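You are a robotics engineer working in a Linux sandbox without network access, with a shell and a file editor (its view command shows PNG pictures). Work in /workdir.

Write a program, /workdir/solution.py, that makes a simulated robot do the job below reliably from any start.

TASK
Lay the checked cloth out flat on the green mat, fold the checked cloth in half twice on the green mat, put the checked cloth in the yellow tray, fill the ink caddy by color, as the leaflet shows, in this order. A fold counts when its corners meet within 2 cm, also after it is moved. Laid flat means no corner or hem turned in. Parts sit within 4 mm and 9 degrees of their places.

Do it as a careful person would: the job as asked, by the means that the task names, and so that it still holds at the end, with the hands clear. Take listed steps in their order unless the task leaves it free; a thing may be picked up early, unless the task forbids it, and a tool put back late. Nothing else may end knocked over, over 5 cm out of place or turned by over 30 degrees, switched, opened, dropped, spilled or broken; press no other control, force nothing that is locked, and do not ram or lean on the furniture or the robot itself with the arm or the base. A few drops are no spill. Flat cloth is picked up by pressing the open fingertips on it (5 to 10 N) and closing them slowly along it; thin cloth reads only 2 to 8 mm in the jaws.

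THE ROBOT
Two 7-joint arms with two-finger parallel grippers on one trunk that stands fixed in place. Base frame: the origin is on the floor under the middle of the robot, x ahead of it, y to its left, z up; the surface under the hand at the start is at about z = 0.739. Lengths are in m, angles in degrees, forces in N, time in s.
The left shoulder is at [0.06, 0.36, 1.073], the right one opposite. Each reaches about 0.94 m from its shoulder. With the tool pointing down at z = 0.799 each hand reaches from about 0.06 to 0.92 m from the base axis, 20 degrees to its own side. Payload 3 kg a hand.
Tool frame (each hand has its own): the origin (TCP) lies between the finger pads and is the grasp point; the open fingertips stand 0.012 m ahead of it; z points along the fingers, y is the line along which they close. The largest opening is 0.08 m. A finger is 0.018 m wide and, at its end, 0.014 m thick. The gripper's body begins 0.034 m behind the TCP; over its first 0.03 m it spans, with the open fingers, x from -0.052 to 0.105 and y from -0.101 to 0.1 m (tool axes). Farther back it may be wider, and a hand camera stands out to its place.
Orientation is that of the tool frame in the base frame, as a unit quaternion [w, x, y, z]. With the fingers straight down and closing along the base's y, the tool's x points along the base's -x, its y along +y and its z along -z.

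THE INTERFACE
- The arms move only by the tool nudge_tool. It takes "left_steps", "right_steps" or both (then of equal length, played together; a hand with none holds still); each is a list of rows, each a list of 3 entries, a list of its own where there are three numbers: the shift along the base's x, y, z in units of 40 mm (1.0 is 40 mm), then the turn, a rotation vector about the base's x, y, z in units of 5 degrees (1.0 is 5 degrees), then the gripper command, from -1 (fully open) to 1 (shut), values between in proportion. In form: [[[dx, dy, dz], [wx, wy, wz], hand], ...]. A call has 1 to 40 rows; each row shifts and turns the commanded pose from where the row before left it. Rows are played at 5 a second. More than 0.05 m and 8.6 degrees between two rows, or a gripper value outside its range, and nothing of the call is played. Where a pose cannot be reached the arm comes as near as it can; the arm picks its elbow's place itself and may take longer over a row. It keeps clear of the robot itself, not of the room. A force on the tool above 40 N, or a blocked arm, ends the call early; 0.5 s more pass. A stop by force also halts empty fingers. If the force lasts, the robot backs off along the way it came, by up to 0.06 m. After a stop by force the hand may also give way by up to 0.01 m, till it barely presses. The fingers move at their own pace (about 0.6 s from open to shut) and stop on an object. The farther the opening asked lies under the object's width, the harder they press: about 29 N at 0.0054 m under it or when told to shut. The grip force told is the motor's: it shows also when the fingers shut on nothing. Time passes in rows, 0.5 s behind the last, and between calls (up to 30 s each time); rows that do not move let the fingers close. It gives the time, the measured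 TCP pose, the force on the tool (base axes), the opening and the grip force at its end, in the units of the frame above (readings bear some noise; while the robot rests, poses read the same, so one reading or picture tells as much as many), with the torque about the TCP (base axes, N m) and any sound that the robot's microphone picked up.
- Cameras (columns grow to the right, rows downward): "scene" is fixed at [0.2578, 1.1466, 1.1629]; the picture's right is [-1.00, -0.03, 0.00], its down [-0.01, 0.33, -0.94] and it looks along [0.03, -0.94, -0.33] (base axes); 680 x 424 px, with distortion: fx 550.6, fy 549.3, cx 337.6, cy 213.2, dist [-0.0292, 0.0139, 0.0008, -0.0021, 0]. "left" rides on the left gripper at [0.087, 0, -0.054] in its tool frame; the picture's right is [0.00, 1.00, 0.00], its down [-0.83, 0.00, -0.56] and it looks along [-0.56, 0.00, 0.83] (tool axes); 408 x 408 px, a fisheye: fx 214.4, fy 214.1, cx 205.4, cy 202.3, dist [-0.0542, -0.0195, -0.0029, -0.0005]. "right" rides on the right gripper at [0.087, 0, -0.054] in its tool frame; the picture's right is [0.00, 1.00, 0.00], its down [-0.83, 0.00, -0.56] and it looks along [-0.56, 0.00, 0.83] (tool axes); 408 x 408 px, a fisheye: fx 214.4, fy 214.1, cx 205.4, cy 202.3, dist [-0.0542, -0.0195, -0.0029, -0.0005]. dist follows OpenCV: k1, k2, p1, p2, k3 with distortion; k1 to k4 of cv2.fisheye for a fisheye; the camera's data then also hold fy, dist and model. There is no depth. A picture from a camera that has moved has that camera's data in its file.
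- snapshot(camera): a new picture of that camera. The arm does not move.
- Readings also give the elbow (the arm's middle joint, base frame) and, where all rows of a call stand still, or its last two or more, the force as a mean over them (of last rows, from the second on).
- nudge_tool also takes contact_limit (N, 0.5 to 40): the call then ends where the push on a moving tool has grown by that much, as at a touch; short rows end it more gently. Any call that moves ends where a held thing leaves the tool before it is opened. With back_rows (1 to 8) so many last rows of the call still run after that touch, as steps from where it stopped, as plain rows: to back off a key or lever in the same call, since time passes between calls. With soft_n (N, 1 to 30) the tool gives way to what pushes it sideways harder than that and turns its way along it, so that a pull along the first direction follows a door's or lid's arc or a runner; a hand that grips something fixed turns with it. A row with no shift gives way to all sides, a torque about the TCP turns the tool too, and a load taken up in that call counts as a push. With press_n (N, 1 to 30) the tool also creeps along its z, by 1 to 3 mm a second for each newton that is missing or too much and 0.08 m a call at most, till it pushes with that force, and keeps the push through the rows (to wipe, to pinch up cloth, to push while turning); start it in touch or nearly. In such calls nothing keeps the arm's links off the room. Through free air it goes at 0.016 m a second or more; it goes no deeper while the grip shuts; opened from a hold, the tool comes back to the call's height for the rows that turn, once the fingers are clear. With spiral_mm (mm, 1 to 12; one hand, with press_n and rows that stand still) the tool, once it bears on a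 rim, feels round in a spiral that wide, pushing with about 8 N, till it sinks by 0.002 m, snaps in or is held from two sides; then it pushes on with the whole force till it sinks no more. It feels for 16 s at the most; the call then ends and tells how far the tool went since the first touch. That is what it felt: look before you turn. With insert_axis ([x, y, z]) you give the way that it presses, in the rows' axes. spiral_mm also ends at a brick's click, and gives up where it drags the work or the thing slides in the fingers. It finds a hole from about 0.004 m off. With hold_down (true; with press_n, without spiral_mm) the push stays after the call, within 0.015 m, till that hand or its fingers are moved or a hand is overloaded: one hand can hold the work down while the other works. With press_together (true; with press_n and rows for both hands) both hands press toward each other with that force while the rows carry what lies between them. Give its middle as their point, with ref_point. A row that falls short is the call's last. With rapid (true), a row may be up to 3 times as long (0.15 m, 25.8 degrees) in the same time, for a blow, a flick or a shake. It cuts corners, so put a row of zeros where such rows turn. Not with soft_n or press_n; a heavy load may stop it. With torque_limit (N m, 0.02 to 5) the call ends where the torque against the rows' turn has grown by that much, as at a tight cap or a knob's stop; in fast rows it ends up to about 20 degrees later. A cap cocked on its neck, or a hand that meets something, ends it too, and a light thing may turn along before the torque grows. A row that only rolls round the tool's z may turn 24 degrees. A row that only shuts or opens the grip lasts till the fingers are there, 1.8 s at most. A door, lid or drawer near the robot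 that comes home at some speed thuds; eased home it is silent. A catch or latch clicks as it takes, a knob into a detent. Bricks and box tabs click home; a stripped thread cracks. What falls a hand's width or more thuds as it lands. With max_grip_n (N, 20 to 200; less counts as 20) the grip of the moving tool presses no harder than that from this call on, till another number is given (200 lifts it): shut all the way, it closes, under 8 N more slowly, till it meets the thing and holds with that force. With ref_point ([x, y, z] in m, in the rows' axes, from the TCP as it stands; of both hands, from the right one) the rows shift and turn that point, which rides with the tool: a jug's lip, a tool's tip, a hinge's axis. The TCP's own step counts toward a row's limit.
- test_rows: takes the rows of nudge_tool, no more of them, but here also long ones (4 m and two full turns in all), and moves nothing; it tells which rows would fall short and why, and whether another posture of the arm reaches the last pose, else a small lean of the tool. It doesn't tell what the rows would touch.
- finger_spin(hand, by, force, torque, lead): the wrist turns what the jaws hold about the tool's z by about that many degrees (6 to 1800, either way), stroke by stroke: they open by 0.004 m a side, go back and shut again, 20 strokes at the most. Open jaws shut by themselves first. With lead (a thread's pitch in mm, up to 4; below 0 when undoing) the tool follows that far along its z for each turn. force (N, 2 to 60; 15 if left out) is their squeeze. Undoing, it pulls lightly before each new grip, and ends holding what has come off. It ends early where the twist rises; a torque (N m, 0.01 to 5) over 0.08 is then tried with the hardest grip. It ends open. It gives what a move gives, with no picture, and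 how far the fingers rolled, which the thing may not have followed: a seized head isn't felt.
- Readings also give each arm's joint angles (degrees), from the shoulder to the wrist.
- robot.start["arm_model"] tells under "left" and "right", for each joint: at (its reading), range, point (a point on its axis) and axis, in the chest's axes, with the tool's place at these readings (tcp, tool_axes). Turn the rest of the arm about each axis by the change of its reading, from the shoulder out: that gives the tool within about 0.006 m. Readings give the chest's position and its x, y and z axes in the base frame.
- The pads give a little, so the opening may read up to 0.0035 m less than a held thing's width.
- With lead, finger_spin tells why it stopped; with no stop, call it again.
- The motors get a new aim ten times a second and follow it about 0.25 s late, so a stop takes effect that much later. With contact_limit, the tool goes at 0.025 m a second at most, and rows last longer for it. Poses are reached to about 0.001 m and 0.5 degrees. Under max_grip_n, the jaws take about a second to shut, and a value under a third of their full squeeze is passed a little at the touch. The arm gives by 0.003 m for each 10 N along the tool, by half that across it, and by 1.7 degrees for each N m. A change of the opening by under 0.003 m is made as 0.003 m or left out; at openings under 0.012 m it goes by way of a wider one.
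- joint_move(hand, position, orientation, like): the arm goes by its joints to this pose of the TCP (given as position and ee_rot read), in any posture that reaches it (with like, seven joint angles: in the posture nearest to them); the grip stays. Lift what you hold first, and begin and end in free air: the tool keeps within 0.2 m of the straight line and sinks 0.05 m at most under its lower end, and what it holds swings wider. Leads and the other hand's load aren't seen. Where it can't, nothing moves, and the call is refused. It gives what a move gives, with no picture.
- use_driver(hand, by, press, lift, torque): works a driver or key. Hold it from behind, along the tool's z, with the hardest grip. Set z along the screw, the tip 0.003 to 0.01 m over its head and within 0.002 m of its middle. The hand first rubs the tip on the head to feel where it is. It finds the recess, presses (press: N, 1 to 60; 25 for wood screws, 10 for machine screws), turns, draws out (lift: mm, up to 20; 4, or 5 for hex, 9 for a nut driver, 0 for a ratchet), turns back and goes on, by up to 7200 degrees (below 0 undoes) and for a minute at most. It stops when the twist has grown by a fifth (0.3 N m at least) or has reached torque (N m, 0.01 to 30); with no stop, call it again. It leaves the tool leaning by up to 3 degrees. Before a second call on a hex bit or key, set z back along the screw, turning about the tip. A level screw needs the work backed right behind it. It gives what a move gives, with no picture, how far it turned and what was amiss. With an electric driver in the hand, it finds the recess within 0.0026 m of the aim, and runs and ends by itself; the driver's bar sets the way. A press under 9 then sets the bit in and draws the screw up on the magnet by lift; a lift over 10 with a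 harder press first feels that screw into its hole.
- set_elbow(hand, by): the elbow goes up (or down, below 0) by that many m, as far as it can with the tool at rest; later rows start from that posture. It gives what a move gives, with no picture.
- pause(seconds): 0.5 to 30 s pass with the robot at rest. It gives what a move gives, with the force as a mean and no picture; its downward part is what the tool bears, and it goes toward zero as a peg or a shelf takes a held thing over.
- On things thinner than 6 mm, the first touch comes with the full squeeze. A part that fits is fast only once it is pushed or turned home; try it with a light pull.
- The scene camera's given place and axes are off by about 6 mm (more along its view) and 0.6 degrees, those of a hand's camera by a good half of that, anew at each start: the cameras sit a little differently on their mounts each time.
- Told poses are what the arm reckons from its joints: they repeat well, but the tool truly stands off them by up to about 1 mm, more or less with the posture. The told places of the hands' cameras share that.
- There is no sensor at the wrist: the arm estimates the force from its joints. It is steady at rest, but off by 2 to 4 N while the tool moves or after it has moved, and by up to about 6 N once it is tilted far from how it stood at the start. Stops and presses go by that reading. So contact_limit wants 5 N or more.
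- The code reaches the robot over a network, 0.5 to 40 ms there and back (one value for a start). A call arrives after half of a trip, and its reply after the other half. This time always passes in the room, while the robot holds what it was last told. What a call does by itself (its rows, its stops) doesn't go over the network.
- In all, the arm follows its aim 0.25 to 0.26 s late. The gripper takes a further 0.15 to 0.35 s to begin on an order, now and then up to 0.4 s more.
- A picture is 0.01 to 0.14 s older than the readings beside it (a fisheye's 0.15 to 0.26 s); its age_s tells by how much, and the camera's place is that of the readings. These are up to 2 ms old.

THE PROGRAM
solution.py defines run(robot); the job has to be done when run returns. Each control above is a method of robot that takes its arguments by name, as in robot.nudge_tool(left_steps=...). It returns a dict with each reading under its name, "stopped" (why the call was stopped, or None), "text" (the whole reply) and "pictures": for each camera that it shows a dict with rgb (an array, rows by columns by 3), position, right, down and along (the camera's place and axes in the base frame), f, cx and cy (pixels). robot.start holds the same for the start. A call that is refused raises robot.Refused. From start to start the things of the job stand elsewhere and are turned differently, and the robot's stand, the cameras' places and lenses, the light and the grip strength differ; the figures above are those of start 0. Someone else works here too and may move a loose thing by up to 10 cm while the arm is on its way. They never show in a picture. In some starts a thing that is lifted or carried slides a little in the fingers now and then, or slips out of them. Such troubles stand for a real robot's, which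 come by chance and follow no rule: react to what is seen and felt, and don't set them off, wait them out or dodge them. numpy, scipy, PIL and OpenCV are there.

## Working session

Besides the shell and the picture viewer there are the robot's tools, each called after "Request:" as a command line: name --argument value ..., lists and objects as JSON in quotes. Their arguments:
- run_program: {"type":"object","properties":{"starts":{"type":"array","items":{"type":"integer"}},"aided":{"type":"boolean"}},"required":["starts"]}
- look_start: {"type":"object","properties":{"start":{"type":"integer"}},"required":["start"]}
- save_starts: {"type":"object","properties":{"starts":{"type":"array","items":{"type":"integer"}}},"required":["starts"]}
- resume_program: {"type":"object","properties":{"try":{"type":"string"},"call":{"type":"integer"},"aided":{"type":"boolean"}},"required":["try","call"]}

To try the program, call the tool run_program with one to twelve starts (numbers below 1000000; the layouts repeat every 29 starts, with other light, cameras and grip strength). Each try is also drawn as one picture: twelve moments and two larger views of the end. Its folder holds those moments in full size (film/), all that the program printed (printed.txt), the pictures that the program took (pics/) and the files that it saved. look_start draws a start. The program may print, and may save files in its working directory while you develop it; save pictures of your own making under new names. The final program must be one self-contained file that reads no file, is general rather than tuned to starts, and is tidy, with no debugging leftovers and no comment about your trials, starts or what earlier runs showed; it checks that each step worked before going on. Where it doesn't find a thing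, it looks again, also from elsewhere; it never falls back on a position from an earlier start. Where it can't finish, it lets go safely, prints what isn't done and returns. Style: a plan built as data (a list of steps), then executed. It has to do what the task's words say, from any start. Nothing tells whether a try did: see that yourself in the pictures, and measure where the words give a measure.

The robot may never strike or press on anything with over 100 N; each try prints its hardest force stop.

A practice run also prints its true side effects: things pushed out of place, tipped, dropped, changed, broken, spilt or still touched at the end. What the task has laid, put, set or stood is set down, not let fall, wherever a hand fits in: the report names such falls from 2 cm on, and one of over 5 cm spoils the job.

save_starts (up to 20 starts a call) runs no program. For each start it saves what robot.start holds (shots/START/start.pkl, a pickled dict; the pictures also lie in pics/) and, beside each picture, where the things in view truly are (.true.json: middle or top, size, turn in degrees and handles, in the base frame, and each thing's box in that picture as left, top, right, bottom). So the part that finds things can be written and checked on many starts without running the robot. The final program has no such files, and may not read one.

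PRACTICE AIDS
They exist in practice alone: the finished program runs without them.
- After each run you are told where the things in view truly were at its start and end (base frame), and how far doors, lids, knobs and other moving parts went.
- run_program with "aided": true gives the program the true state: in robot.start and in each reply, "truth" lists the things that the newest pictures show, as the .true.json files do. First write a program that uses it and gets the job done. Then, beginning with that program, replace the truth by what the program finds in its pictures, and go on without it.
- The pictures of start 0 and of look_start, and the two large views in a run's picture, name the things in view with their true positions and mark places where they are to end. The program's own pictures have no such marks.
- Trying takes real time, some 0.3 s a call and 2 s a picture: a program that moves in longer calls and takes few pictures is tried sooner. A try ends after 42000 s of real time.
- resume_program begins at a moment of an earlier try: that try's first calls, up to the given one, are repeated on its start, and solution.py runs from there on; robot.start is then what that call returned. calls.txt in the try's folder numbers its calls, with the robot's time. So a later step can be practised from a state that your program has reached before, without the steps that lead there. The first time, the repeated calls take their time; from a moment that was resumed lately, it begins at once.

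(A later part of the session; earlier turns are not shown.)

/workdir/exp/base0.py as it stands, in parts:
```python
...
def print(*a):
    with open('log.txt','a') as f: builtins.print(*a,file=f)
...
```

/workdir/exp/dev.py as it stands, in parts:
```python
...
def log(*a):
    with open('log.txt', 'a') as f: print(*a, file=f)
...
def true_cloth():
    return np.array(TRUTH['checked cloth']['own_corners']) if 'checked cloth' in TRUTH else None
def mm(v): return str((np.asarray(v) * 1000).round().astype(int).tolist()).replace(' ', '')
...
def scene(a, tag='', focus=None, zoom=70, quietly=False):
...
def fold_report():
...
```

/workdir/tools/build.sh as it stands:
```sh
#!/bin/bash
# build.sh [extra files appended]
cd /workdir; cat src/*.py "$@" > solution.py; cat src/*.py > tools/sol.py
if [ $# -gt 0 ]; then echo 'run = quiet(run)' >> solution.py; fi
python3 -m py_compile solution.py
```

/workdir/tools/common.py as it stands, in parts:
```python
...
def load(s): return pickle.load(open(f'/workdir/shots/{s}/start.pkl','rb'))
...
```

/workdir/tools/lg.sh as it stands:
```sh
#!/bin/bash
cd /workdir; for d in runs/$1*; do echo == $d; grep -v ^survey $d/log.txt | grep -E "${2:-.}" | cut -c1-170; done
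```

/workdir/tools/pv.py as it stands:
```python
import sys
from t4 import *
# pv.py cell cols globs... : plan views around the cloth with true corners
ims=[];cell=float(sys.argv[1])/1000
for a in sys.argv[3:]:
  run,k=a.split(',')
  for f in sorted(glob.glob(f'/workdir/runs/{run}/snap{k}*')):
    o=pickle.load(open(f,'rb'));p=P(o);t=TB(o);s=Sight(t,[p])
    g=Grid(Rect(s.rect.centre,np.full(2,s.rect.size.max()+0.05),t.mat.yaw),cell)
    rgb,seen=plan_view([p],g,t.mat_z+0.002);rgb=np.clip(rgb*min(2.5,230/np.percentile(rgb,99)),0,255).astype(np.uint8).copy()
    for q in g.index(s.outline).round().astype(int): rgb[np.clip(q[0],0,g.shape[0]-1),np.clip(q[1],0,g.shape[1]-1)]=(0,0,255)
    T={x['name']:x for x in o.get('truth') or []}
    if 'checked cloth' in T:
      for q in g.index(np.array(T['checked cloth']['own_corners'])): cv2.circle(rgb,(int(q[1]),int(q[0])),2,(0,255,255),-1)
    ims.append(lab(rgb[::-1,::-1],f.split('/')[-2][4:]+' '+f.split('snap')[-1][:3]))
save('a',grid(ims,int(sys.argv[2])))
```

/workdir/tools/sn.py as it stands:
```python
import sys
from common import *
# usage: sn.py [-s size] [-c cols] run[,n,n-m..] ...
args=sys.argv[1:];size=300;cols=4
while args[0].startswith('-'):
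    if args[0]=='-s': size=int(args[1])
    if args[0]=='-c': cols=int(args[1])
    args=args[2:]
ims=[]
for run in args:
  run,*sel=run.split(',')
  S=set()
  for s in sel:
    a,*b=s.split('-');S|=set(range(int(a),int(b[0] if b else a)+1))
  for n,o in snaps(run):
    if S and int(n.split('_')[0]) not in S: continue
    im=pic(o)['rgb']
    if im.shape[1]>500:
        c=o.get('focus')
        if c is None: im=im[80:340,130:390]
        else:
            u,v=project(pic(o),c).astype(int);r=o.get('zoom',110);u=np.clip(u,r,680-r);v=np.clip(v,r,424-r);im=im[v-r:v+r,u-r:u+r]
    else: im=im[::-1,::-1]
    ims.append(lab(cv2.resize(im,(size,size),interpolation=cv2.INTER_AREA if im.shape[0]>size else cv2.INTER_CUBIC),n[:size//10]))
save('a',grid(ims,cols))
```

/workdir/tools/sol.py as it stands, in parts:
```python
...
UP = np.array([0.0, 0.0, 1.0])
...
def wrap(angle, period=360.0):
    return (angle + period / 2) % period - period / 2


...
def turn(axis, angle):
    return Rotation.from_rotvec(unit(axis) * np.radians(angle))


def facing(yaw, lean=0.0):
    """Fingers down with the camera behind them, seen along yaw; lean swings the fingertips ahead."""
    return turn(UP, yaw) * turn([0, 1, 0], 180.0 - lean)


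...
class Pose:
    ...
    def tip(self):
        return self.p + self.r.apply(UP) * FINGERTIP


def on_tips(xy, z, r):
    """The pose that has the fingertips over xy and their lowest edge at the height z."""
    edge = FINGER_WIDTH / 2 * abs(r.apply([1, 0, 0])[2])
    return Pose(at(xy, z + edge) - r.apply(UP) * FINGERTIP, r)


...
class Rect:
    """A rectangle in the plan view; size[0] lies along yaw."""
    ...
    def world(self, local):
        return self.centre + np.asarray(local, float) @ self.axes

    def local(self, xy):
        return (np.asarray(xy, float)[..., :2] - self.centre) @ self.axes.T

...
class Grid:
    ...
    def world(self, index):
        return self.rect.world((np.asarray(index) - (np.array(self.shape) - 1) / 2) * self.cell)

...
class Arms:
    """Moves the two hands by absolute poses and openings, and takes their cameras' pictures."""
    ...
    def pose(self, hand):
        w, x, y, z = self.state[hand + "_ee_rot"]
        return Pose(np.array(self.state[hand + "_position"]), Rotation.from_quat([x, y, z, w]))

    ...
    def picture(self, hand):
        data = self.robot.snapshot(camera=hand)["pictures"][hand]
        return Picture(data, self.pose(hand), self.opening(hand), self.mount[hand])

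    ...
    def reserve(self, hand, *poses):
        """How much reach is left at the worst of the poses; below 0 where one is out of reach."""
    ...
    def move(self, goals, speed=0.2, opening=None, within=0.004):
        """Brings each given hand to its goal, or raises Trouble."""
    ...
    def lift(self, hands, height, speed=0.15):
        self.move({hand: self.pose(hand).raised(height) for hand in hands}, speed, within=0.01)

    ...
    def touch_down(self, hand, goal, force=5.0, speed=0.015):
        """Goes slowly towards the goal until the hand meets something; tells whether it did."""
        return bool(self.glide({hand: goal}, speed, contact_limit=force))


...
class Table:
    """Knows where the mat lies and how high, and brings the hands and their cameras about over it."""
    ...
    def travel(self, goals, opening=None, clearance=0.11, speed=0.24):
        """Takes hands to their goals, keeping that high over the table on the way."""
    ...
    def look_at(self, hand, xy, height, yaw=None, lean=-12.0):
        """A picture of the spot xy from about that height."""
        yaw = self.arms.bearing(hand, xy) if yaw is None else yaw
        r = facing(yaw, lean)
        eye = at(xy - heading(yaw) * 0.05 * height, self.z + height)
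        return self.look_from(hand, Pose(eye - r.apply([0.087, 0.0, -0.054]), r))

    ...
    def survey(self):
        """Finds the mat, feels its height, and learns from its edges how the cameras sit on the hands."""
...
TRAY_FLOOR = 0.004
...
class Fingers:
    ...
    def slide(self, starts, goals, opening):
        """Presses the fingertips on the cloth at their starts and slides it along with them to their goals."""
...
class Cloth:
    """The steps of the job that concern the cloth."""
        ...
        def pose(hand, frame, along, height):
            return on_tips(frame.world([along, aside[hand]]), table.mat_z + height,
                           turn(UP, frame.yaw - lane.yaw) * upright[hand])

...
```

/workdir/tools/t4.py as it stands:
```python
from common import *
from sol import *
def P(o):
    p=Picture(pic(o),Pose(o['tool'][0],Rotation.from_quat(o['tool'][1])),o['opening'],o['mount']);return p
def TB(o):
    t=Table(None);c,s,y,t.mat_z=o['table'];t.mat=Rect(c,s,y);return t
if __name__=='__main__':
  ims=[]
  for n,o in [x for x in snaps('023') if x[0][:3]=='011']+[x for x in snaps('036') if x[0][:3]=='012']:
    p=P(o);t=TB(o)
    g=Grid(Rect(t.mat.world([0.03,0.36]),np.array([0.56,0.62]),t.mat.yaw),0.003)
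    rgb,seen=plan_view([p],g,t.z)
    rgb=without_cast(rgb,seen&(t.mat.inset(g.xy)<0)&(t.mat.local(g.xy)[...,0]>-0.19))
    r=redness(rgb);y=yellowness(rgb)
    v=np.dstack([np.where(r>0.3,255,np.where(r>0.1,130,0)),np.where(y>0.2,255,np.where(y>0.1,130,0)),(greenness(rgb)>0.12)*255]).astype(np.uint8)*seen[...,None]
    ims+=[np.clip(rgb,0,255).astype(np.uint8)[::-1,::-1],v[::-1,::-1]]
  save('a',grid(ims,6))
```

Request:
run_program --starts '[0,5,7,12,17,28]' --aided true

```text
start 0: the program ran to its end; ended at 271 s after 146 calls; force stops 0; side effects: none; picture: runs/059_start0/film.png
truly, at the start (base frame, m): checked cloth middle [0.328, 0.424, 0.734], its own corners [[0.221, 0.569, 0.667], [0.217, 0.268, 0.691], [0.48, 0.283, 0.742], [0.459, 0.585, 0.74]], 89% lying open; green mat top [0.433, 0.11, 0.741], turned -91.0 degrees; yellow tray top [0.581, 0.479, 0.743], turned -79.0 degrees; pink ink cube middle [0.265, -0.217, 0.75], turned -97.0 degrees; pink dauber middle [0.362, -0.264, 0.765], turned -29.0 degrees; pink ink refill middle [0.402, -0.15, 0.769], turned -87.0 degrees; yellow ink cube middle [0.3, -0.275, 0.75], turned 171.0 degrees; yellow dauber middle [0.316, -0.115, 0.765], turned -15.0 degrees; yellow ink refill middle [0.414, -0.245, 0.769], turned -78.0 degrees; blue ink cube middle [0.259, -0.155, 0.75], turned 32.0 degrees; blue dauber middle [0.318, -0.182, 0.765], turned -92.0 degrees; blue ink refill middle [0.356, -0.317, 0.769], turned -41.0 degrees; ink caddy leaflet middle [0.772, -0.036, 0.872], turned -104.0 degrees; oak ink caddy middle [0.526, -0.216, 0.75], turned -91.0 degrees; yellow tray middle [0.581, 0.479, 0.753], turned -79.0 degrees
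truly, at the end (base frame, m): checked cloth middle [0.583, 0.478, 0.749], its own corners [[0.672, 0.437, 0.758], [0.666, 0.418, 0.744], [0.66, 0.418, 0.746], [0.653, 0.412, 0.751]], 27% lying open; green mat top [0.433, 0.11, 0.741], turned -91.0 degrees; yellow tray top [0.581, 0.479, 0.743], turned -79.0 degrees; pink ink cube middle [0.265, -0.217, 0.75], turned -97.0 degrees; pink dauber middle [0.362, -0.264, 0.765], turned -29.0 degrees; pink ink refill middle [0.402, -0.15, 0.769], turned -87.0 degrees; yellow ink cube middle [0.3, -0.275, 0.75], turned 171.0 degrees; yellow dauber middle [0.316, -0.115, 0.765], turned -15.0 degrees; yellow ink refill middle [0.414, -0.245, 0.769], turned -78.0 degrees; blue ink cube middle [0.259, -0.155, 0.75], turned 32.0 degrees; blue dauber middle [0.318, -0.182, 0.765], turned -92.0 degrees; blue ink refill middle [0.356, -0.317, 0.769], turned -41.0 degrees; yellow tray middle [0.581, 0.479, 0.753], turned -79.0 degrees; folded blue baby t-shirt middle [0.438, 0.704, 0.768]; folded blue baby t-shirt middle [0.432, 0.698, 0.749]; oak ink caddy middle [0.526, -0.216, 0.75], turned -91.0 degrees

start 5: the program ran to its end; ended at 282 s after 148 calls; force stops 0; side effects: none; picture: runs/059_start5/film.png
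truly, at the start (base frame, m): checked cloth middle [0.365, 0.325, 0.732], its own corners [[0.281, 0.491, 0.668], [0.256, 0.192, 0.665], [0.488, 0.16, 0.743], [0.519, 0.461, 0.741]], 83% lying open; green mat top [0.449, -0.013, 0.742], turned -96.0 degrees; yellow tray top [0.659, 0.288, 0.744], turned -105.0 degrees; pink ink cube middle [0.335, -0.282, 0.75], turned 35.0 degrees; pink dauber middle [0.379, -0.371, 0.766], turned 0.0 degrees; pink ink refill middle [0.405, -0.255, 0.77], turned 51.0 degrees; yellow ink cube middle [0.23, -0.397, 0.75], turned 109.0 degrees; yellow dauber middle [0.276, -0.313, 0.766], turned -92.0 degrees; yellow ink refill middle [0.304, -0.402, 0.77], turned 77.0 degrees; blue ink cube middle [0.276, -0.242, 0.75], turned -88.0 degrees; blue dauber middle [0.33, -0.348, 0.766], turned 88.0 degrees; blue ink refill middle [0.223, -0.264, 0.77], turned -114.0 degrees; ink caddy leaflet middle [0.771, -0.235, 0.873], turned -90.0 degrees; oak ink caddy middle [0.512, -0.346, 0.751], turned -96.0 degrees; yellow tray middle [0.659, 0.288, 0.754], turned -105.0 degrees
truly, at the end (base frame, m): checked cloth middle [0.661, 0.287, 0.749], its own corners [[0.737, 0.217, 0.758], [0.719, 0.206, 0.745], [0.722, 0.207, 0.746], [0.722, 0.208, 0.755]], 26% lying open; green mat top [0.449, -0.013, 0.742], turned -96.0 degrees; yellow tray top [0.659, 0.288, 0.744], turned -105.0 degrees; pink ink cube middle [0.335, -0.282, 0.75], turned 35.0 degrees; pink dauber middle [0.379, -0.371, 0.766], turned 0.0 degrees; pink ink refill middle [0.405, -0.255, 0.77], turned 51.0 degrees; yellow ink cube middle [0.23, -0.397, 0.75], turned 109.0 degrees; yellow dauber middle [0.276, -0.313, 0.766], turned -92.0 degrees; yellow ink refill middle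 [0.304, -0.402, 0.77], turned 77.0 degrees; blue ink cube middle [0.276, -0.242, 0.75], turned -88.0 degrees; blue dauber middle [0.33, -0.348, 0.766], turned 88.0 degrees; blue ink refill middle [0.223, -0.264, 0.77], turned -114.0 degrees; yellow tray middle [0.659, 0.288, 0.754], turned -105.0 degrees; oak ink caddy middle [0.512, -0.346, 0.751], turned -96.0 degrees; folded blue baby t-shirt middle [0.505, 0.579, 0.769]; folded blue baby t-shirt middle [0.499, 0.573, 0.749]

start 7: the program ran to its end; ended at 55 s after 35 calls; force stops 0; side effects: none; picture: runs/059_start7/film.png
truly, at the start (base frame, m): checked cloth middle [0.627, 0.322, 0.735], its own corners [[0.534, 0.498, 0.689], [0.515, 0.198, 0.665], [0.743, 0.151, 0.744], [0.79, 0.45, 0.742]], 86% lying open; green mat top [0.715, -0.021, 0.743], turned -94.0 degrees; yellow tray top [0.883, 0.296, 0.745], turned -95.0 degrees; pink ink cube middle [0.62, -0.446, 0.752], turned -3.0 degrees; pink dauber middle [0.556, -0.293, 0.767], turned -155.0 degrees; pink ink refill middle [0.558, -0.361, 0.771], turned -154.0 degrees; yellow ink cube middle [0.538, -0.417, 0.752], turned -50.0 degrees; yellow dauber middle [0.646, -0.24, 0.767], turned 27.0 degrees; yellow ink refill middle [0.625, -0.372, 0.771], turned -96.0 degrees; blue ink cube middle [0.67, -0.396, 0.752], turned -172.0 degrees; blue dauber middle [0.661, -0.32, 0.767], turned 61.0 degrees; blue ink refill middle [0.673, -0.448, 0.771], turned -91.0 degrees; oak ink caddy middle [0.787, -0.352, 0.752], turned -94.0 degrees
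truly, at the end (base frame, m): checked cloth middle [0.627, 0.322, 0.736], its own corners [[0.528, 0.499, 0.69], [0.515, 0.198, 0.665], [0.743, 0.151, 0.744], [0.79, 0.449, 0.742]], 88% lying open; green mat top [0.715, -0.021, 0.743], turned -94.0 degrees; yellow tray top [0.883, 0.296, 0.745], turned -95.0 degrees; yellow ink cube middle [0.538, -0.417, 0.752], turned -50.0 degrees; yellow dauber middle [0.646, -0.24, 0.767], turned 27.0 degrees; yellow tray middle [0.883, 0.296, 0.755], turned -95.0 degrees; folded blue baby t-shirt middle [0.75, 0.566, 0.751]; folded blue baby t-shirt middle [0.756, 0.572, 0.77]; ink caddy leaflet middle [1.033, -0.088, 0.874], turned -102.0 degrees
CRASH Trouble('the fingers met no surface') [('draw_onto_mat', 874), ('_w', 1076), ('pinch', 771), ('land', 767)]

start 12: the program ran to its end; ended at 253 s after 144 calls; force stops 0; side effects: none; picture: runs/059_start12/film.png
truly, at the start (base frame, m): checked cloth middle [0.441, 0.434, 0.738], its own corners [[0.344, 0.607, 0.689], [0.335, 0.307, 0.666], [0.561, 0.266, 0.747], [0.599, 0.566, 0.745]], 85% lying open; green mat top [0.54, 0.103, 0.746], turned -93.0 degrees; yellow tray top [0.745, 0.434, 0.748], turned -125.0 degrees; pink ink cube middle [0.365, -0.214, 0.755], turned -98.0 degrees; pink dauber middle [0.48, -0.213, 0.77], turned -18.0 degrees; pink ink refill middle [0.495, -0.146, 0.774], turned 96.0 degrees; yellow ink cube middle [0.341, -0.272, 0.755], turned -107.0 degrees; yellow dauber middle [0.435, -0.129, 0.77], turned -92.0 degrees; yellow ink refill middle [0.409, -0.271, 0.774], turned 94.0 degrees; blue ink cube middle [0.375, -0.139, 0.755], turned 29.0 degrees; blue dauber middle [0.415, -0.318, 0.77], turned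 17.0 degrees; blue ink refill middle [0.471, -0.264, 0.774], turned -155.0 degrees; oak ink caddy middle [0.622, -0.226, 0.755], turned -93.0 degrees; ink caddy leaflet middle [0.878, 0.006, 0.877], turned -106.0 degrees; yellow tray middle [0.745, 0.434, 0.758], turned -125.0 degrees; folded blue baby t-shirt middle [0.564, 0.697, 0.773]
truly, at the end (base frame, m): checked cloth middle [0.742, 0.427, 0.752], its own corners [[0.784, 0.347, 0.756], [0.765, 0.329, 0.749], [0.754, 0.335, 0.751], [0.764, 0.331, 0.752]], 27% lying open; green mat top [0.54, 0.103, 0.746], turned -93.0 degrees; yellow tray top [0.745, 0.434, 0.748], turned -125.0 degrees; pink ink cube middle [0.365, -0.214, 0.755], turned -98.0 degrees; pink dauber middle [0.48, -0.213, 0.77], turned -18.0 degrees; pink ink refill middle [0.495, -0.146, 0.774], turned 96.0 degrees; yellow ink cube middle [0.341, -0.272, 0.755], turned -107.0 degrees; yellow dauber middle [0.435, -0.129, 0.77], turned -92.0 degrees; yellow ink refill middle [0.409, -0.271, 0.774], turned 94.0 degrees; blue ink cube middle [0.375, -0.139, 0.755], turned 29.0 degrees; blue dauber middle [0.415, -0.318, 0.77], turned 17.0 degrees; blue ink refill middle [0.471, -0.264, 0.774], turned -155.0 degrees; yellow tray middle [0.745, 0.434, 0.758], turned -125.0 degrees; folded blue baby t-shirt middle [0.564, 0.697, 0.773]; folded blue baby t-shirt middle [0.559, 0.691, 0.754]; oak ink caddy middle [0.622, -0.226, 0.755], turned -93.0 degrees

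start 17: the program ran to its end; ended at 252 s after 144 calls; force stops 0; side effects: none; picture: runs/059_start17/film.png
truly, at the start (base frame, m): checked cloth middle [0.431, 0.513, 0.731], its own corners [[0.336, 0.67, 0.669], [0.327, 0.375, 0.664], [0.568, 0.362, 0.741], [0.575, 0.66, 0.738]], 85% lying open; green mat top [0.549, 0.167, 0.739], turned -89.0 degrees; yellow tray top [0.678, 0.545, 0.741], turned -98.0 degrees; pink ink cube middle [0.389, -0.11, 0.748], turned -92.0 degrees; pink dauber middle [0.464, -0.246, 0.763], turned -101.0 degrees; pink ink refill middle [0.484, -0.053, 0.767], turned 138.0 degrees; yellow ink cube middle [0.397, -0.203, 0.748], turned -113.0 degrees; yellow dauber middle [0.534, -0.082, 0.763], turned 20.0 degrees; yellow ink refill middle [0.521, -0.184, 0.767], turned -3.0 degrees; blue ink cube middle [0.463, -0.174, 0.748], turned 164.0 degrees; blue dauber middle [0.446, -0.112, 0.763], turned 83.0 degrees; blue ink refill middle [0.518, -0.238, 0.767], turned 103.0 degrees; oak ink caddy middle [0.65, -0.157, 0.748], turned -89.0 degrees; yellow tray middle [0.678, 0.545, 0.751], turned -98.0 degrees; ink caddy leaflet middle [0.881, -0.029, 0.87], turned -95.0 degrees
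truly, at the end (base frame, m): checked cloth middle [0.677, 0.539, 0.746], its own corners [[0.751, 0.475, 0.75], [0.742, 0.464, 0.742], [0.744, 0.466, 0.743], [0.735, 0.458, 0.75]], 26% lying open; green mat top [0.549, 0.167, 0.739], turned -89.0 degrees; yellow tray top [0.678, 0.545, 0.741], turned -98.0 degrees; pink ink cube middle [0.389, -0.11, 0.748], turned -92.0 degrees; pink dauber middle [0.464, -0.246, 0.763], turned -101.0 degrees; pink ink refill middle [0.484, -0.053, 0.767], turned 138.0 degrees; yellow ink cube middle [0.397, -0.203, 0.748], turned -113.0 degrees; yellow dauber middle [0.534, -0.082, 0.763], turned 20.0 degrees; yellow ink refill middle [0.521, -0.184, 0.767], turned -3.0 degrees; blue ink cube middle [0.463, -0.174, 0.748], turned 164.0 degrees; blue dauber middle [0.446, -0.112, 0.763], turned 83.0 degrees; blue ink refill middle [0.518, -0.238, 0.767], turned 103.0 degrees; yellow tray middle [0.678, 0.545, 0.751], turned -98.0 degrees; folded blue baby t-shirt middle [0.538, 0.761, 0.766]; folded blue baby t-shirt middle [0.533, 0.755, 0.747]; oak ink caddy middle [0.65, -0.157, 0.748], turned -89.0 degrees

start 28: the program ran to its end; ended at 264 s after 150 calls; force stops 0; side effects: none; picture: runs/059_start28/film.png
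truly, at the start (base frame, m): checked cloth middle [0.561, 0.33, 0.733], its own corners [[0.45, 0.495, 0.686], [0.463, 0.194, 0.663], [0.694, 0.171, 0.742], [0.709, 0.473, 0.74]], 86% lying open; green mat top [0.681, -0.002, 0.741], turned -89.0 degrees; yellow tray top [0.885, 0.338, 0.743], turned -117.0 degrees; pink ink cube middle [0.545, -0.325, 0.75], turned 58.0 degrees; pink dauber middle [0.663, -0.229, 0.765], turned 109.0 degrees; pink ink refill middle [0.644, -0.383, 0.769], turned -14.0 degrees; yellow ink cube middle [0.53, -0.384, 0.75], turned -159.0 degrees; yellow dauber middle [0.637, -0.281, 0.765], turned -81.0 degrees; yellow ink refill middle [0.645, -0.325, 0.769], turned -84.0 degrees; blue ink cube middle [0.546, -0.264, 0.75], turned -85.0 degrees; blue dauber middle [0.602, -0.33, 0.765], turned -84.0 degrees; blue ink refill middle [0.671, -0.447, 0.769], turned 120.0 degrees; oak ink caddy middle [0.785, -0.325, 0.75], turned -89.0 degrees
truly, at the end (base frame, m): checked cloth middle [0.88, 0.333, 0.75], its own corners [[0.93, 0.252, 0.754], [0.932, 0.276, 0.744], [0.927, 0.245, 0.744], [0.914, 0.241, 0.749]], 25% lying open; green mat top [0.681, -0.002, 0.741], turned -89.0 degrees; yellow tray top [0.885, 0.338, 0.743], turned -117.0 degrees; pink ink cube middle [0.545, -0.325, 0.75], turned 58.0 degrees; pink dauber middle [0.663, -0.229, 0.765], turned 109.0 degrees; pink ink refill middle [0.644, -0.383, 0.769], turned -14.0 degrees; yellow ink cube middle [0.53, -0.384, 0.75], turned -159.0 degrees; yellow dauber middle [0.637, -0.281, 0.765], turned -81.0 degrees; yellow ink refill middle [0.645, -0.325, 0.769], turned -84.0 degrees; blue ink cube middle [0.546, -0.264, 0.75], turned -85.0 degrees; blue dauber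 middle [0.602, -0.33, 0.765], turned -84.0 degrees; blue ink refill middle [0.671, -0.447, 0.769], turned 120.0 degrees; yellow tray middle [0.885, 0.338, 0.753], turned -117.0 degrees; folded blue baby t-shirt middle [0.664, 0.592, 0.768]; folded blue baby t-shirt middle [0.659, 0.586, 0.749]
```

```bash
cd /workdir && tools/lg.sh '059' 'pat|slide|ALL4|HALF|!!' | grep -v 'let_go HALF'; cd tools; python3 pv.py 1.4 6 '059*,01[46]_?_*look_at_mat'
```

```text
== runs/059_start0
94 c57 #15 slide 11.5 sides [304, 303, 300, 302] top 8 1.0
162 c89 #21 pat HALF [[11,3,-2],[6,2,-1]] top 12 0.51
186 c102 #24 pinch 2.8 HALF [[31,38,-30],[5,1,-1]] top 36 0.48
198 c108 #26 unroll_hem ALL4 36 [[-6,-1,1],[-19,-7,7],[-1,18,26]] top 33 0.26
216 c114 #27 pat ALL4 24 [[-5,0,1],[-17,-5,6],[2,6,16]] top 24 0.27
239 c128 #31 pinch 7.0 ALL4 31 [[-5,0,1],[-17,-4,6],[6,14,15]] top 38 0.22
256 c137 #32 let_go ALL4 33 [[-7,2,2],[-14,-2,8],[7,21,18]] top 33 0.26
268 c142 #33 pat ALL4 32 [[-6,1,2],[-14,-3,7],[10,18,14]] top 32 0.27
== runs/059_start12
91 c56 #15 slide 11.7 sides [303, 302, 284, 296] top 7 1.0
152 c86 #21 pat HALF [[6,9,-2],[18,7,1]] top 12 0.52
169 c99 #24 pinch 2.7 HALF [[14,-7,-32],[16,5,0]] top 35 0.48
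180 c105 #26 unroll_hem ALL4 32 [[-15,-6,1],[-9,-9,2],[-11,20,12]] top 32 0.27
198 c111 #27 pat ALL4 24 [[-15,-5,1],[-9,-9,2],[-11,13,8]] top 23 0.28
221 c126 #31 pinch 8.6 ALL4 22 [[-15,-4,1],[-7,-6,3],[-8,15,8]] top 41 0.22
237 c135 #32 let_go ALL4 34 [[-14,-1,2],[-2,5,5],[2,28,8]] top 31 0.26
249 c140 #33 pat ALL4 33 [[-12,-1,2],[-2,1,3],[5,26,7]] top 22 0.27
== runs/059_start17
88 c56 #15 slide 11.8 11.5 sides [302, 303, 300, 298] top 7 1.0
149 c86 #21 pat HALF [[8,5,-2],[-3,-2,-1]] top 18 0.52
168 c99 #24 pinch 3.5 HALF [[13,-9,3],[-3,-2,-1]] top 37 0.45
180 c105 #26 unroll_hem ALL4 30 [[3,2,1],[-3,1,9],[8,23,17]] top 29 0.27
198 c111 #27 pat ALL4 22 [[3,2,1],[-1,0,8],[10,17,10]] top 17 0.26
221 c126 #31 pinch 6.1 ALL4 21 [[3,2,1],[-1,-1,8],[8,17,9]] top 42 0.2
237 c135 #32 let_go ALL4 23 [[3,2,1],[-5,-4,8],[8,15,8]] top 32 0.25
249 c140 #33 pat ALL4 23 [[2,2,1],[-6,-7,8],[7,12,8]] top 23 0.26
== runs/059_start28
94 c59 #15 slide 11.6 sides [299, 302, 298, 295] top 6 1.0
154 c90 #21 pat HALF [[7,2,-2],[17,41,0]] top 15 0.52
173 c103 #24 pinch 4.2 HALF [[11,-2,-4],[15,39,0]] top 41 0.44
184 c109 #26 unroll_hem ALL4 46 [[-17,-39,0],[-22,-40,8],[-9,-27,18]] top 31 0.26
208 c116 #27 pat ALL4 45 [[-17,-38,0],[-22,-39,6],[-11,-31,12]] top 23 0.26
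236 c133 #31 pinch 4.8 ALL4 43 [[-18,-35,0],[-23,-36,6],[-6,-20,14]] top 43 0.22
252 c142 #32 let_go ALL4 39 [[10,-29,0],[-1,-38,5],[7,-21,11]] top 36 0.24
   !! 259.6 run.stow._w.pat left hand out of reach, approached as far as the arm can: row 21 (row 21: the arm is stretched; short by 0.034 m and 4.0 degrees)
260 c146 #33 pat ALL4 40 [[10,-30,0],[0,-39,5],[9,-22,10]] top 30 0.25
== runs/059_start5
99 c59 #15 slide 11.9 sides [302, 303, 301, 298] top 7 1.0
161 c88 #21 pat HALF [[11,2,-2],[-2,-4,-1]] top 13 0.52
190 c101 #24 pinch 5.8 HALF [[11,-4,-1],[-2,-4,-1]] top 41 0.46
200 c107 #26 unroll_hem ALL4 33 [[2,3,1],[-2,4,12],[11,15,27]] top 28 0.27
224 c114 #27 pat ALL4 20 [[2,3,1],[-2,2,9],[10,6,16]] top 19 0.28
250 c130 #31 pinch 6.1 ALL4 27 [[2,2,1],[0,2,12],[13,15,18]] top 40 0.22
266 c139 #32 let_go ALL4 29 [[5,5,0],[4,6,10],[15,17,17]] top 35 0.25
278 c144 #33 pat ALL4 25 [[3,2,1],[2,3,10],[15,15,13]] top 24 0.26
== runs/059_start7
   !! 54.8 pinch.land.touch_down.glide right hand out of reach, approached as far as the arm can: row 2 (row 2: the arm is stretched; short by 0.004 m and 0.0 degrees)
```

View /workdir/v/a.png

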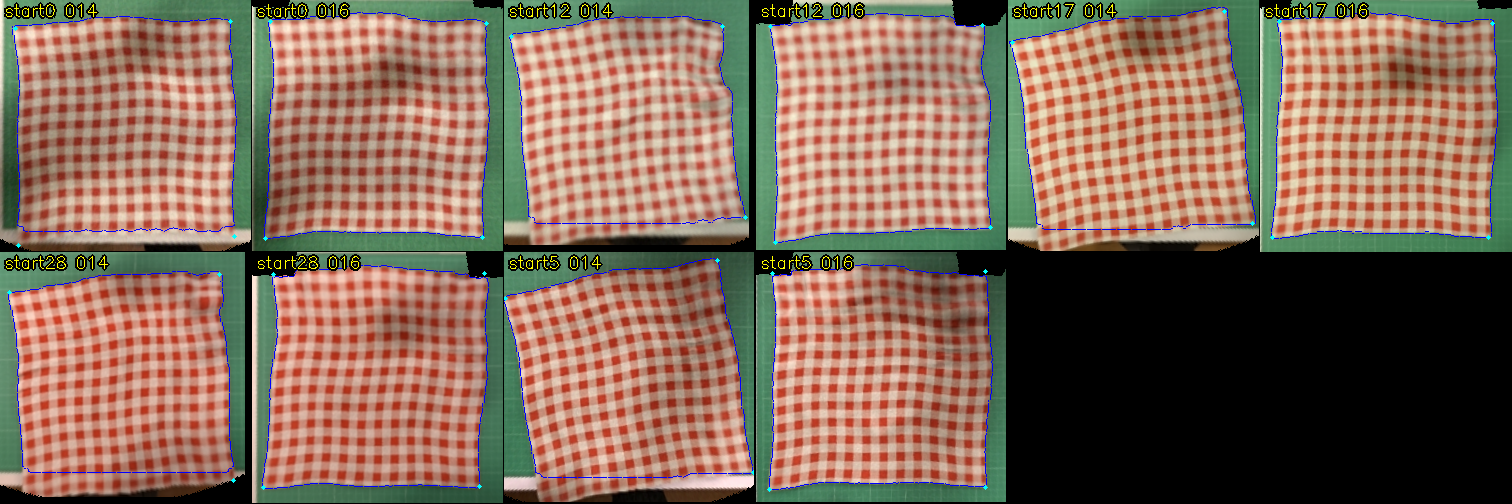

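```bash
cd /workdir; tail -4 runs/059_start7/moves.txt | sed 's/array//g' | cut -c1-230; cd tools; python3 - <<'E'
from t4 import *
s=load(7)
class R: start=s
a=Arms(R);m=s['arm_model']['right']
def fk(q):
    p=np.array(m['tcp']);A=np.array(m['tool_axes']).T
    for k in range(6,-1,-1):
        r=turn(m['axis'][k],q[k]-m['at'][k]);p=m['point'][k]+r.apply(p-m['point'][k]);A=r.as_matrix()@A
    return Pose(p+s['chest position'],Rotation.from_matrix(A))
import re
for l in open('../runs/059_start7/moves.txt').readlines()[-4:]:
    q=eval(re.findall(r'\[[^\[]*\]',l.split(') [')[0])[-1]);P_=fk(q);print(q,P_.p.round(4),P_.yaw,P_.r.apply(UP).round(2),a.reserve('right',P_))
E
```

```text
51.5 36 hover.travel.move.glide {} ('right', 15, ([0.6993, 0.1945, 0.8306]), ([0.6985, 0.1943, 0.8299]), '0.2', 0.0439, 0.1, [0.3, -1.4, -0.5], [23.4, 75.7, 34.4, 44.6, -19.5, 50.5, -45.4]) []
53.0 37 hover.travel.move.glide {} ('right', 4, ([0.6993, 0.1945, 0.784 ]), ([0.7002, 0.1942, 0.7847]), '0.2', 0.0439, 0.0, [-0.5, -0.8, -1.2], [26.7, 84.0, 33.7, 34.1, -18.8, 51.7, -48.5]) []
53.9 38 pinch.land.move.glide {} ('right', 2, ([0.6993, 0.1945, 0.765 ]), ([0.6977, 0.1934, 0.7658]), '0.5', 0.0439, 0.1, [0.0, -1.2, 0.4], [29.7, 89.0, 33.0, 25.9, -18.2, 53.9, -49.4]) []
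54.8 39 pinch.land.touch_down.glide {'contact_limit': 5.0} ('right', 8, ([0.6993, 0.1945, 0.744 ]), ([0.698 , 0.1923, 0.7628]), '0.4', 0.0439, 0.0, [0.2, 1.1, -0.5], [29.3, 88.5, 32.2, 27.4, -17.5, 53.0, -49.5]) ['right hand out o
[23.4, 75.7, 34.4, 44.6, -19.5, 50.5, -45.4] [0.698  0.1949 0.8299] 85.40941308205095 [ 0.03  0.38 -0.93] 0.001770998296488302
[26.7, 84.0, 33.7, 34.1, -18.8, 51.7, -48.5] [0.7006 0.1938 0.7848] 85.73939424695038 [ 0.03  0.38 -0.93] -0.0056421698897412
[29.7, 89.0, 33.0, 25.9, -18.2, 53.9, -49.4] [0.698  0.1944 0.7669] 85.43428069426858 [ 0.03  0.37 -0.93] -0.007233207481058934
[29.3, 88.5, 32.2, 27.4, -17.5, 53.0, -49.5] [0.6985 0.1923 0.7629] 85.41614065736422 [ 0.03  0.37 -0.93] -0.007234093277083353
```

```bash
cd /workdir/tools; python3 sn.py -s 260 -c 6 059_start5,24,26,27,31,32,34 059_start17,24,26,27,31,32,34 059_start28,20,26,27,31,32,34
```

```text
(no output)
```

View /workdir/v/a.png

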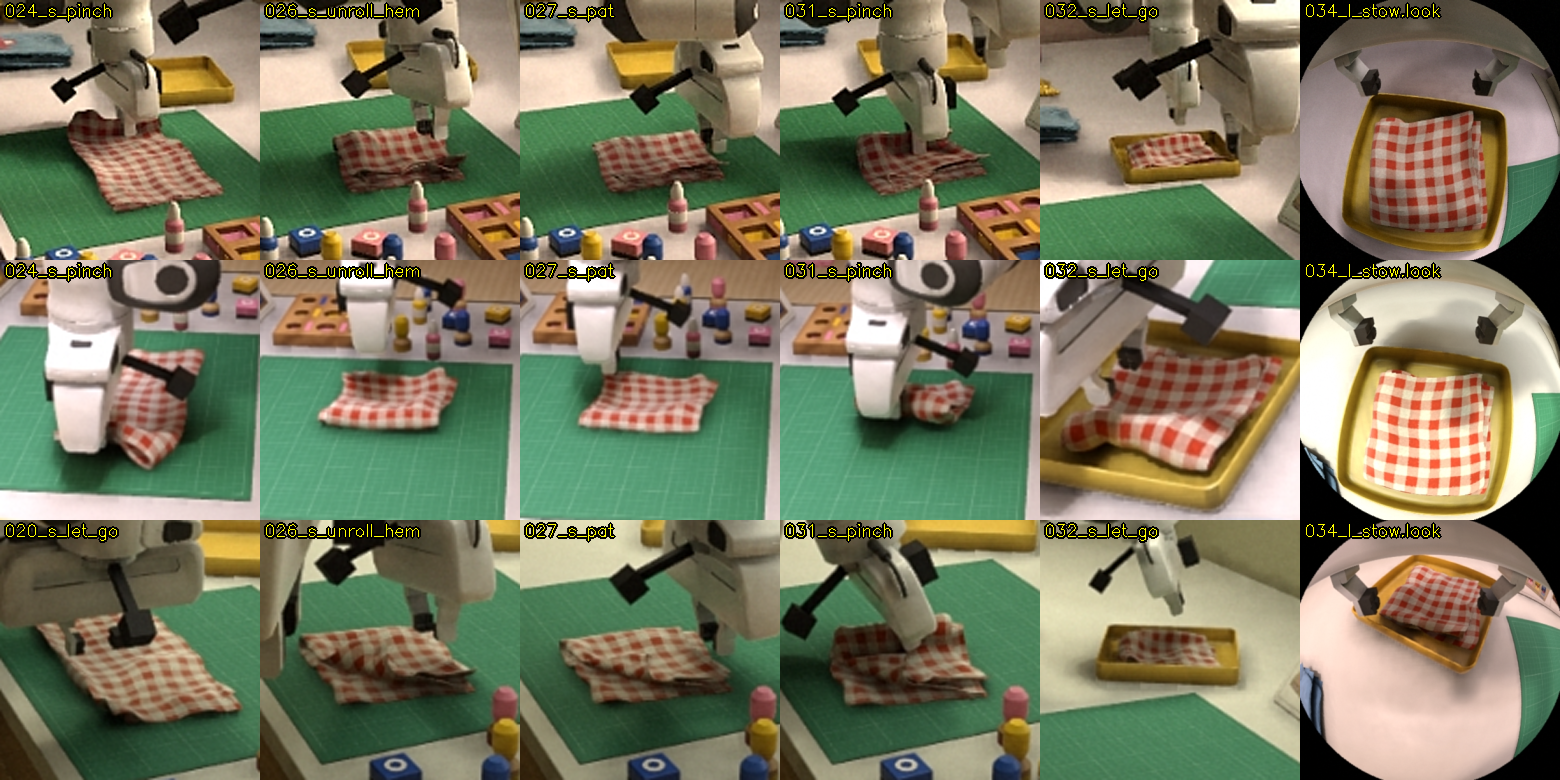

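```bash
cd /workdir && cat > exp/e25.py <<'E'
def rep(a,tag): scene(a,tag,quietly=True);log(tag,fold_report(),TRUTH['yellow tray'].get('centre'),mm(TR.local(true_cloth()[1])))
def run(robot):
    global TR
    a=Arms(robot);t=Table(a);t.survey();c=Cloth(t);f=c.fingers;mat=t.mat;h='left'
    a.picture(h);y=TRUTH['yellow tray'];TR=tray=Rect(np.array(y['top'][:2]),np.full(2,0.195),wrap(y['yaw'],90));floor=t.z+TRAY_FLOOR
    rep(a,'begin')
    r=facing(tray.yaw)
    f.slide({h:on_tips(tray.centre,floor+0.004,r)},{h:on_tips(tray.world([-0.012,0.014]),floor+0.004,r)},0.08)
    for k,(d,side) in enumerate((([0,1],[1,0]),([-1,0],[0,-1]))):
        d=np.array(d);side=np.array(side);r=facing(tray.yaw-90*(1-k))
        P=lambda s,z=0.0006:on_tips(tray.world(d*s+side*0.03),floor+z,r)
        t.travel({h:P(-0.08,0.035)},0.015,clearance=0.05)
        hit=a.touch_down(h,P(-0.08,-0.004));log('floor',hit,mm(a.pose(h).tip[2]-floor))
        a.move({h:P(-0.08)},0.03)
        for s in (-0.066,-0.058,-0.05):
            a.move({h:P(s)},0.02);rep(a,'push%.3f'%s)
        a.picture(h)
        a.move({h:P(-0.078)},0.03);a.lift([h],0.04);rep(a,'back')
    t.look_at(h,tray.centre,0.17,tray.yaw)
E
tools/build.sh exp/dev.py exp/e25.py
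```

```text
(no output)
```

Request:
resume_program --try "059_start17" --call 144 --aided true

```text
start 17: the program ran to its end; ended at 292 s after 41 calls; force stops 0; side effects: none; picture: runs/060_start17/film.png
truly, at the start (base frame, m): checked cloth middle [0.431, 0.513, 0.731], its own corners [[0.336, 0.67, 0.669], [0.327, 0.375, 0.664], [0.568, 0.362, 0.741], [0.575, 0.66, 0.738]], 85% lying open; green mat top [0.549, 0.167, 0.739], turned -89.0 degrees; yellow tray top [0.678, 0.545, 0.741], turned -98.0 degrees; pink ink cube middle [0.389, -0.11, 0.748], turned -92.0 degrees; pink dauber middle [0.464, -0.246, 0.763], turned -101.0 degrees; pink ink refill middle [0.484, -0.053, 0.767], turned 138.0 degrees; yellow ink cube middle [0.397, -0.203, 0.748], turned -113.0 degrees; yellow dauber middle [0.534, -0.082, 0.763], turned 20.0 degrees; yellow ink refill middle [0.521, -0.184, 0.767], turned -3.0 degrees; blue ink cube middle [0.463, -0.174, 0.748], turned 164.0 degrees; blue dauber middle [0.446, -0.112, 0.763], turned 83.0 degrees; blue ink refill middle [0.518, -0.238, 0.767], turned 103.0 degrees; oak ink caddy middle [0.65, -0.157, 0.748], turned -89.0 degrees; yellow tray middle [0.678, 0.545, 0.751], turned -98.0 degrees; ink caddy leaflet middle [0.881, -0.029, 0.87], turned -95.0 degrees
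truly, at the end (base frame, m): checked cloth middle [0.67, 0.54, 0.749], its own corners [[0.728, 0.476, 0.75], [0.709, 0.464, 0.742], [0.719, 0.463, 0.747], [0.714, 0.459, 0.763]], 25% lying open; green mat top [0.549, 0.167, 0.739], turned -89.0 degrees; yellow tray top [0.676, 0.544, 0.741], turned -98.0 degrees; pink ink cube middle [0.389, -0.11, 0.748], turned -92.0 degrees; pink dauber middle [0.464, -0.246, 0.763], turned -101.0 degrees; pink ink refill middle [0.484, -0.053, 0.767], turned 138.0 degrees; yellow ink cube middle [0.397, -0.203, 0.748], turned -113.0 degrees; yellow dauber middle [0.534, -0.082, 0.763], turned 20.0 degrees; yellow ink refill middle [0.521, -0.184, 0.767], turned -3.0 degrees; blue ink cube middle [0.463, -0.174, 0.748], turned 164.0 degrees; blue dauber middle [0.446, -0.112, 0.763], turned 83.0 degrees; blue ink refill middle [0.518, -0.238, 0.767], turned 103.0 degrees; yellow tray middle [0.676, 0.544, 0.751], turned -98.0 degrees; folded blue baby t-shirt middle [0.538, 0.761, 0.766]; folded blue baby t-shirt middle [0.533, 0.755, 0.747]; oak ink caddy middle [0.65, -0.157, 0.748], turned -89.0 degrees
```

Request:
resume_program --try "059_start12" --call 144 --aided true

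```text
start 12: the program ran to its end; ended at 289 s after 35 calls; force stops 1, the hardest at 45 N; side effects: ink cloth is still touched; picture: runs/061_start12/film.png
truly, at the start (base frame, m): checked cloth middle [0.441, 0.434, 0.738], its own corners [[0.344, 0.607, 0.689], [0.335, 0.307, 0.666], [0.561, 0.266, 0.747], [0.599, 0.566, 0.745]], 85% lying open; green mat top [0.54, 0.103, 0.746], turned -93.0 degrees; yellow tray top [0.745, 0.434, 0.748], turned -125.0 degrees; pink ink cube middle [0.365, -0.214, 0.755], turned -98.0 degrees; pink dauber middle [0.48, -0.213, 0.77], turned -18.0 degrees; pink ink refill middle [0.495, -0.146, 0.774], turned 96.0 degrees; yellow ink cube middle [0.341, -0.272, 0.755], turned -107.0 degrees; yellow dauber middle [0.435, -0.129, 0.77], turned -92.0 degrees; yellow ink refill middle [0.409, -0.271, 0.774], turned 94.0 degrees; blue ink cube middle [0.375, -0.139, 0.755], turned 29.0 degrees; blue dauber middle [0.415, -0.318, 0.77], turned 17.0 degrees; blue ink refill middle [0.471, -0.264, 0.774], turned -155.0 degrees; oak ink caddy middle [0.622, -0.226, 0.755], turned -93.0 degrees; ink caddy leaflet middle [0.878, 0.006, 0.877], turned -106.0 degrees; yellow tray middle [0.745, 0.434, 0.758], turned -125.0 degrees; folded blue baby t-shirt middle [0.564, 0.697, 0.773]
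truly, at the end (base frame, m): checked cloth middle [0.73, 0.44, 0.753], its own corners [[0.757, 0.372, 0.749], [0.746, 0.343, 0.749], [0.727, 0.348, 0.75], [0.741, 0.348, 0.751]], 26% lying open; green mat top [0.54, 0.103, 0.746], turned -93.0 degrees; yellow tray top [0.745, 0.434, 0.748], turned -125.0 degrees; pink ink cube middle [0.365, -0.214, 0.755], turned -98.0 degrees; pink dauber middle [0.48, -0.213, 0.77], turned -18.0 degrees; pink ink refill middle [0.495, -0.146, 0.774], turned 96.0 degrees; yellow ink cube middle [0.341, -0.272, 0.755], turned -107.0 degrees; yellow dauber middle [0.435, -0.129, 0.77], turned -92.0 degrees; yellow ink refill middle [0.409, -0.271, 0.774], turned 94.0 degrees; blue ink cube middle [0.375, -0.139, 0.755], turned 29.0 degrees; blue dauber middle [0.415, -0.318, 0.77], turned 17.0 degrees; blue ink refill middle [0.471, -0.264, 0.774], turned -155.0 degrees; yellow tray middle [0.745, 0.434, 0.758], turned -125.0 degrees; folded blue baby t-shirt middle [0.559, 0.691, 0.754]; folded blue baby t-shirt middle [0.564, 0.697, 0.773]; ink caddy leaflet middle [0.878, 0.006, 0.877], turned -106.0 degrees
CRASH Trouble('a hand met something on its way') [('_w', 1059), ('run', 1122), ('move', 371)]
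```

```bash
cd /workdir && tools/lg.sh '06[01]'; cd tools; python3 sn.py -s 330 -c 4 060,1,7,12,14 061,1,7,12,14
```

```text
== runs/060_start17
begin ALL4 23 [[2,2,1],[-6,-7,8],[7,12,8]] [0.678, 0.545, 0.751] [75,-71]
260 c9 #3 slide ALL4 25 [[2,1,1],[-9,-6,8],[0,17,7]] top 23 0.26
floor True 4
push-0.066 ALL4 25 [[3,13,2],[-9,5,2],[3,24,7]] [0.678, 0.545, 0.751] [75,-70]
push-0.058 ALL4 33 [[3,21,1],[-9,13,2],[1,26,20]] [0.678, 0.545, 0.751] [74,-69]
push-0.050 ALL4 37 [[2,30,2],[-10,23,2],[0,32,18]] [0.678, 0.545, 0.751] [74,-69]
back ALL4 21 [[-1,3,2],[-11,-2,6],[0,17,6]] [0.678, 0.543, 0.751] [73,-77]
floor True 2
push-0.066 ALL4 20 [[-2,2,2],[-8,-3,3],[-1,16,0]] [0.678, 0.543, 0.751] [58,-76]
push-0.058 ALL4 20 [[-2,1,2],[-9,-2,3],[0,16,0]] [0.676, 0.544, 0.751] [48,-76]
push-0.050 ALL4 22 [[0,1,2],[-4,-3,12],[0,16,0]] [0.675, 0.544, 0.751] [42,-76]
back ALL4 26 [[10,0,5],[6,-4,21],[17,15,8]] [0.676, 0.544, 0.751] [42,-76]
== runs/061_start12
begin ALL4 33 [[-12,-1,2],[-2,1,3],[5,26,7]] [0.745, 0.434, 0.758] [77,-75]
261 c9 #3 slide ALL4 36 [[-15,-2,1],[-10,2,3],[-4,32,8]] top 28 0.27
floor True 3
push-0.066 ALL4 42 [[-14,11,0],[-11,12,2],[-3,39,16]] [0.745, 0.434, 0.758] [77,-75]
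push-0.058 ALL4 51 [[-14,20,0],[-12,20,1],[-4,44,25]] [0.745, 0.434, 0.758] [77,-75]
push-0.050 ALL4 56 [[-13,26,0],[-11,28,2],[-4,47,30]] [0.745, 0.434, 0.758] [76,-74]
back ALL4 40 [[-16,-5,0],[-7,1,2],[-1,31,7]] [0.745, 0.434, 0.758] [76,-75]
floor True 3
push-0.066 ALL4 39 [[-20,-7,0],[-10,0,1],[-6,30,-1]] [0.745, 0.434, 0.758] [69,-75]
push-0.058 ALL4 38 [[-19,-8,0],[-12,-1,1],[-8,29,-1]] [0.745, 0.434, 0.758] [61,-73]
push-0.050 ALL4 39 [[-19,-7,0],[-11,0,1],[-7,29,-1]] [0.745, 0.434, 0.758] [52,-73]
   !! 288.6 _w.run.move.glide stopped in row 4 (left hand): the force on the tool passed its limit at 45 N (the readings are from after the stop); the commanded pose is n
```

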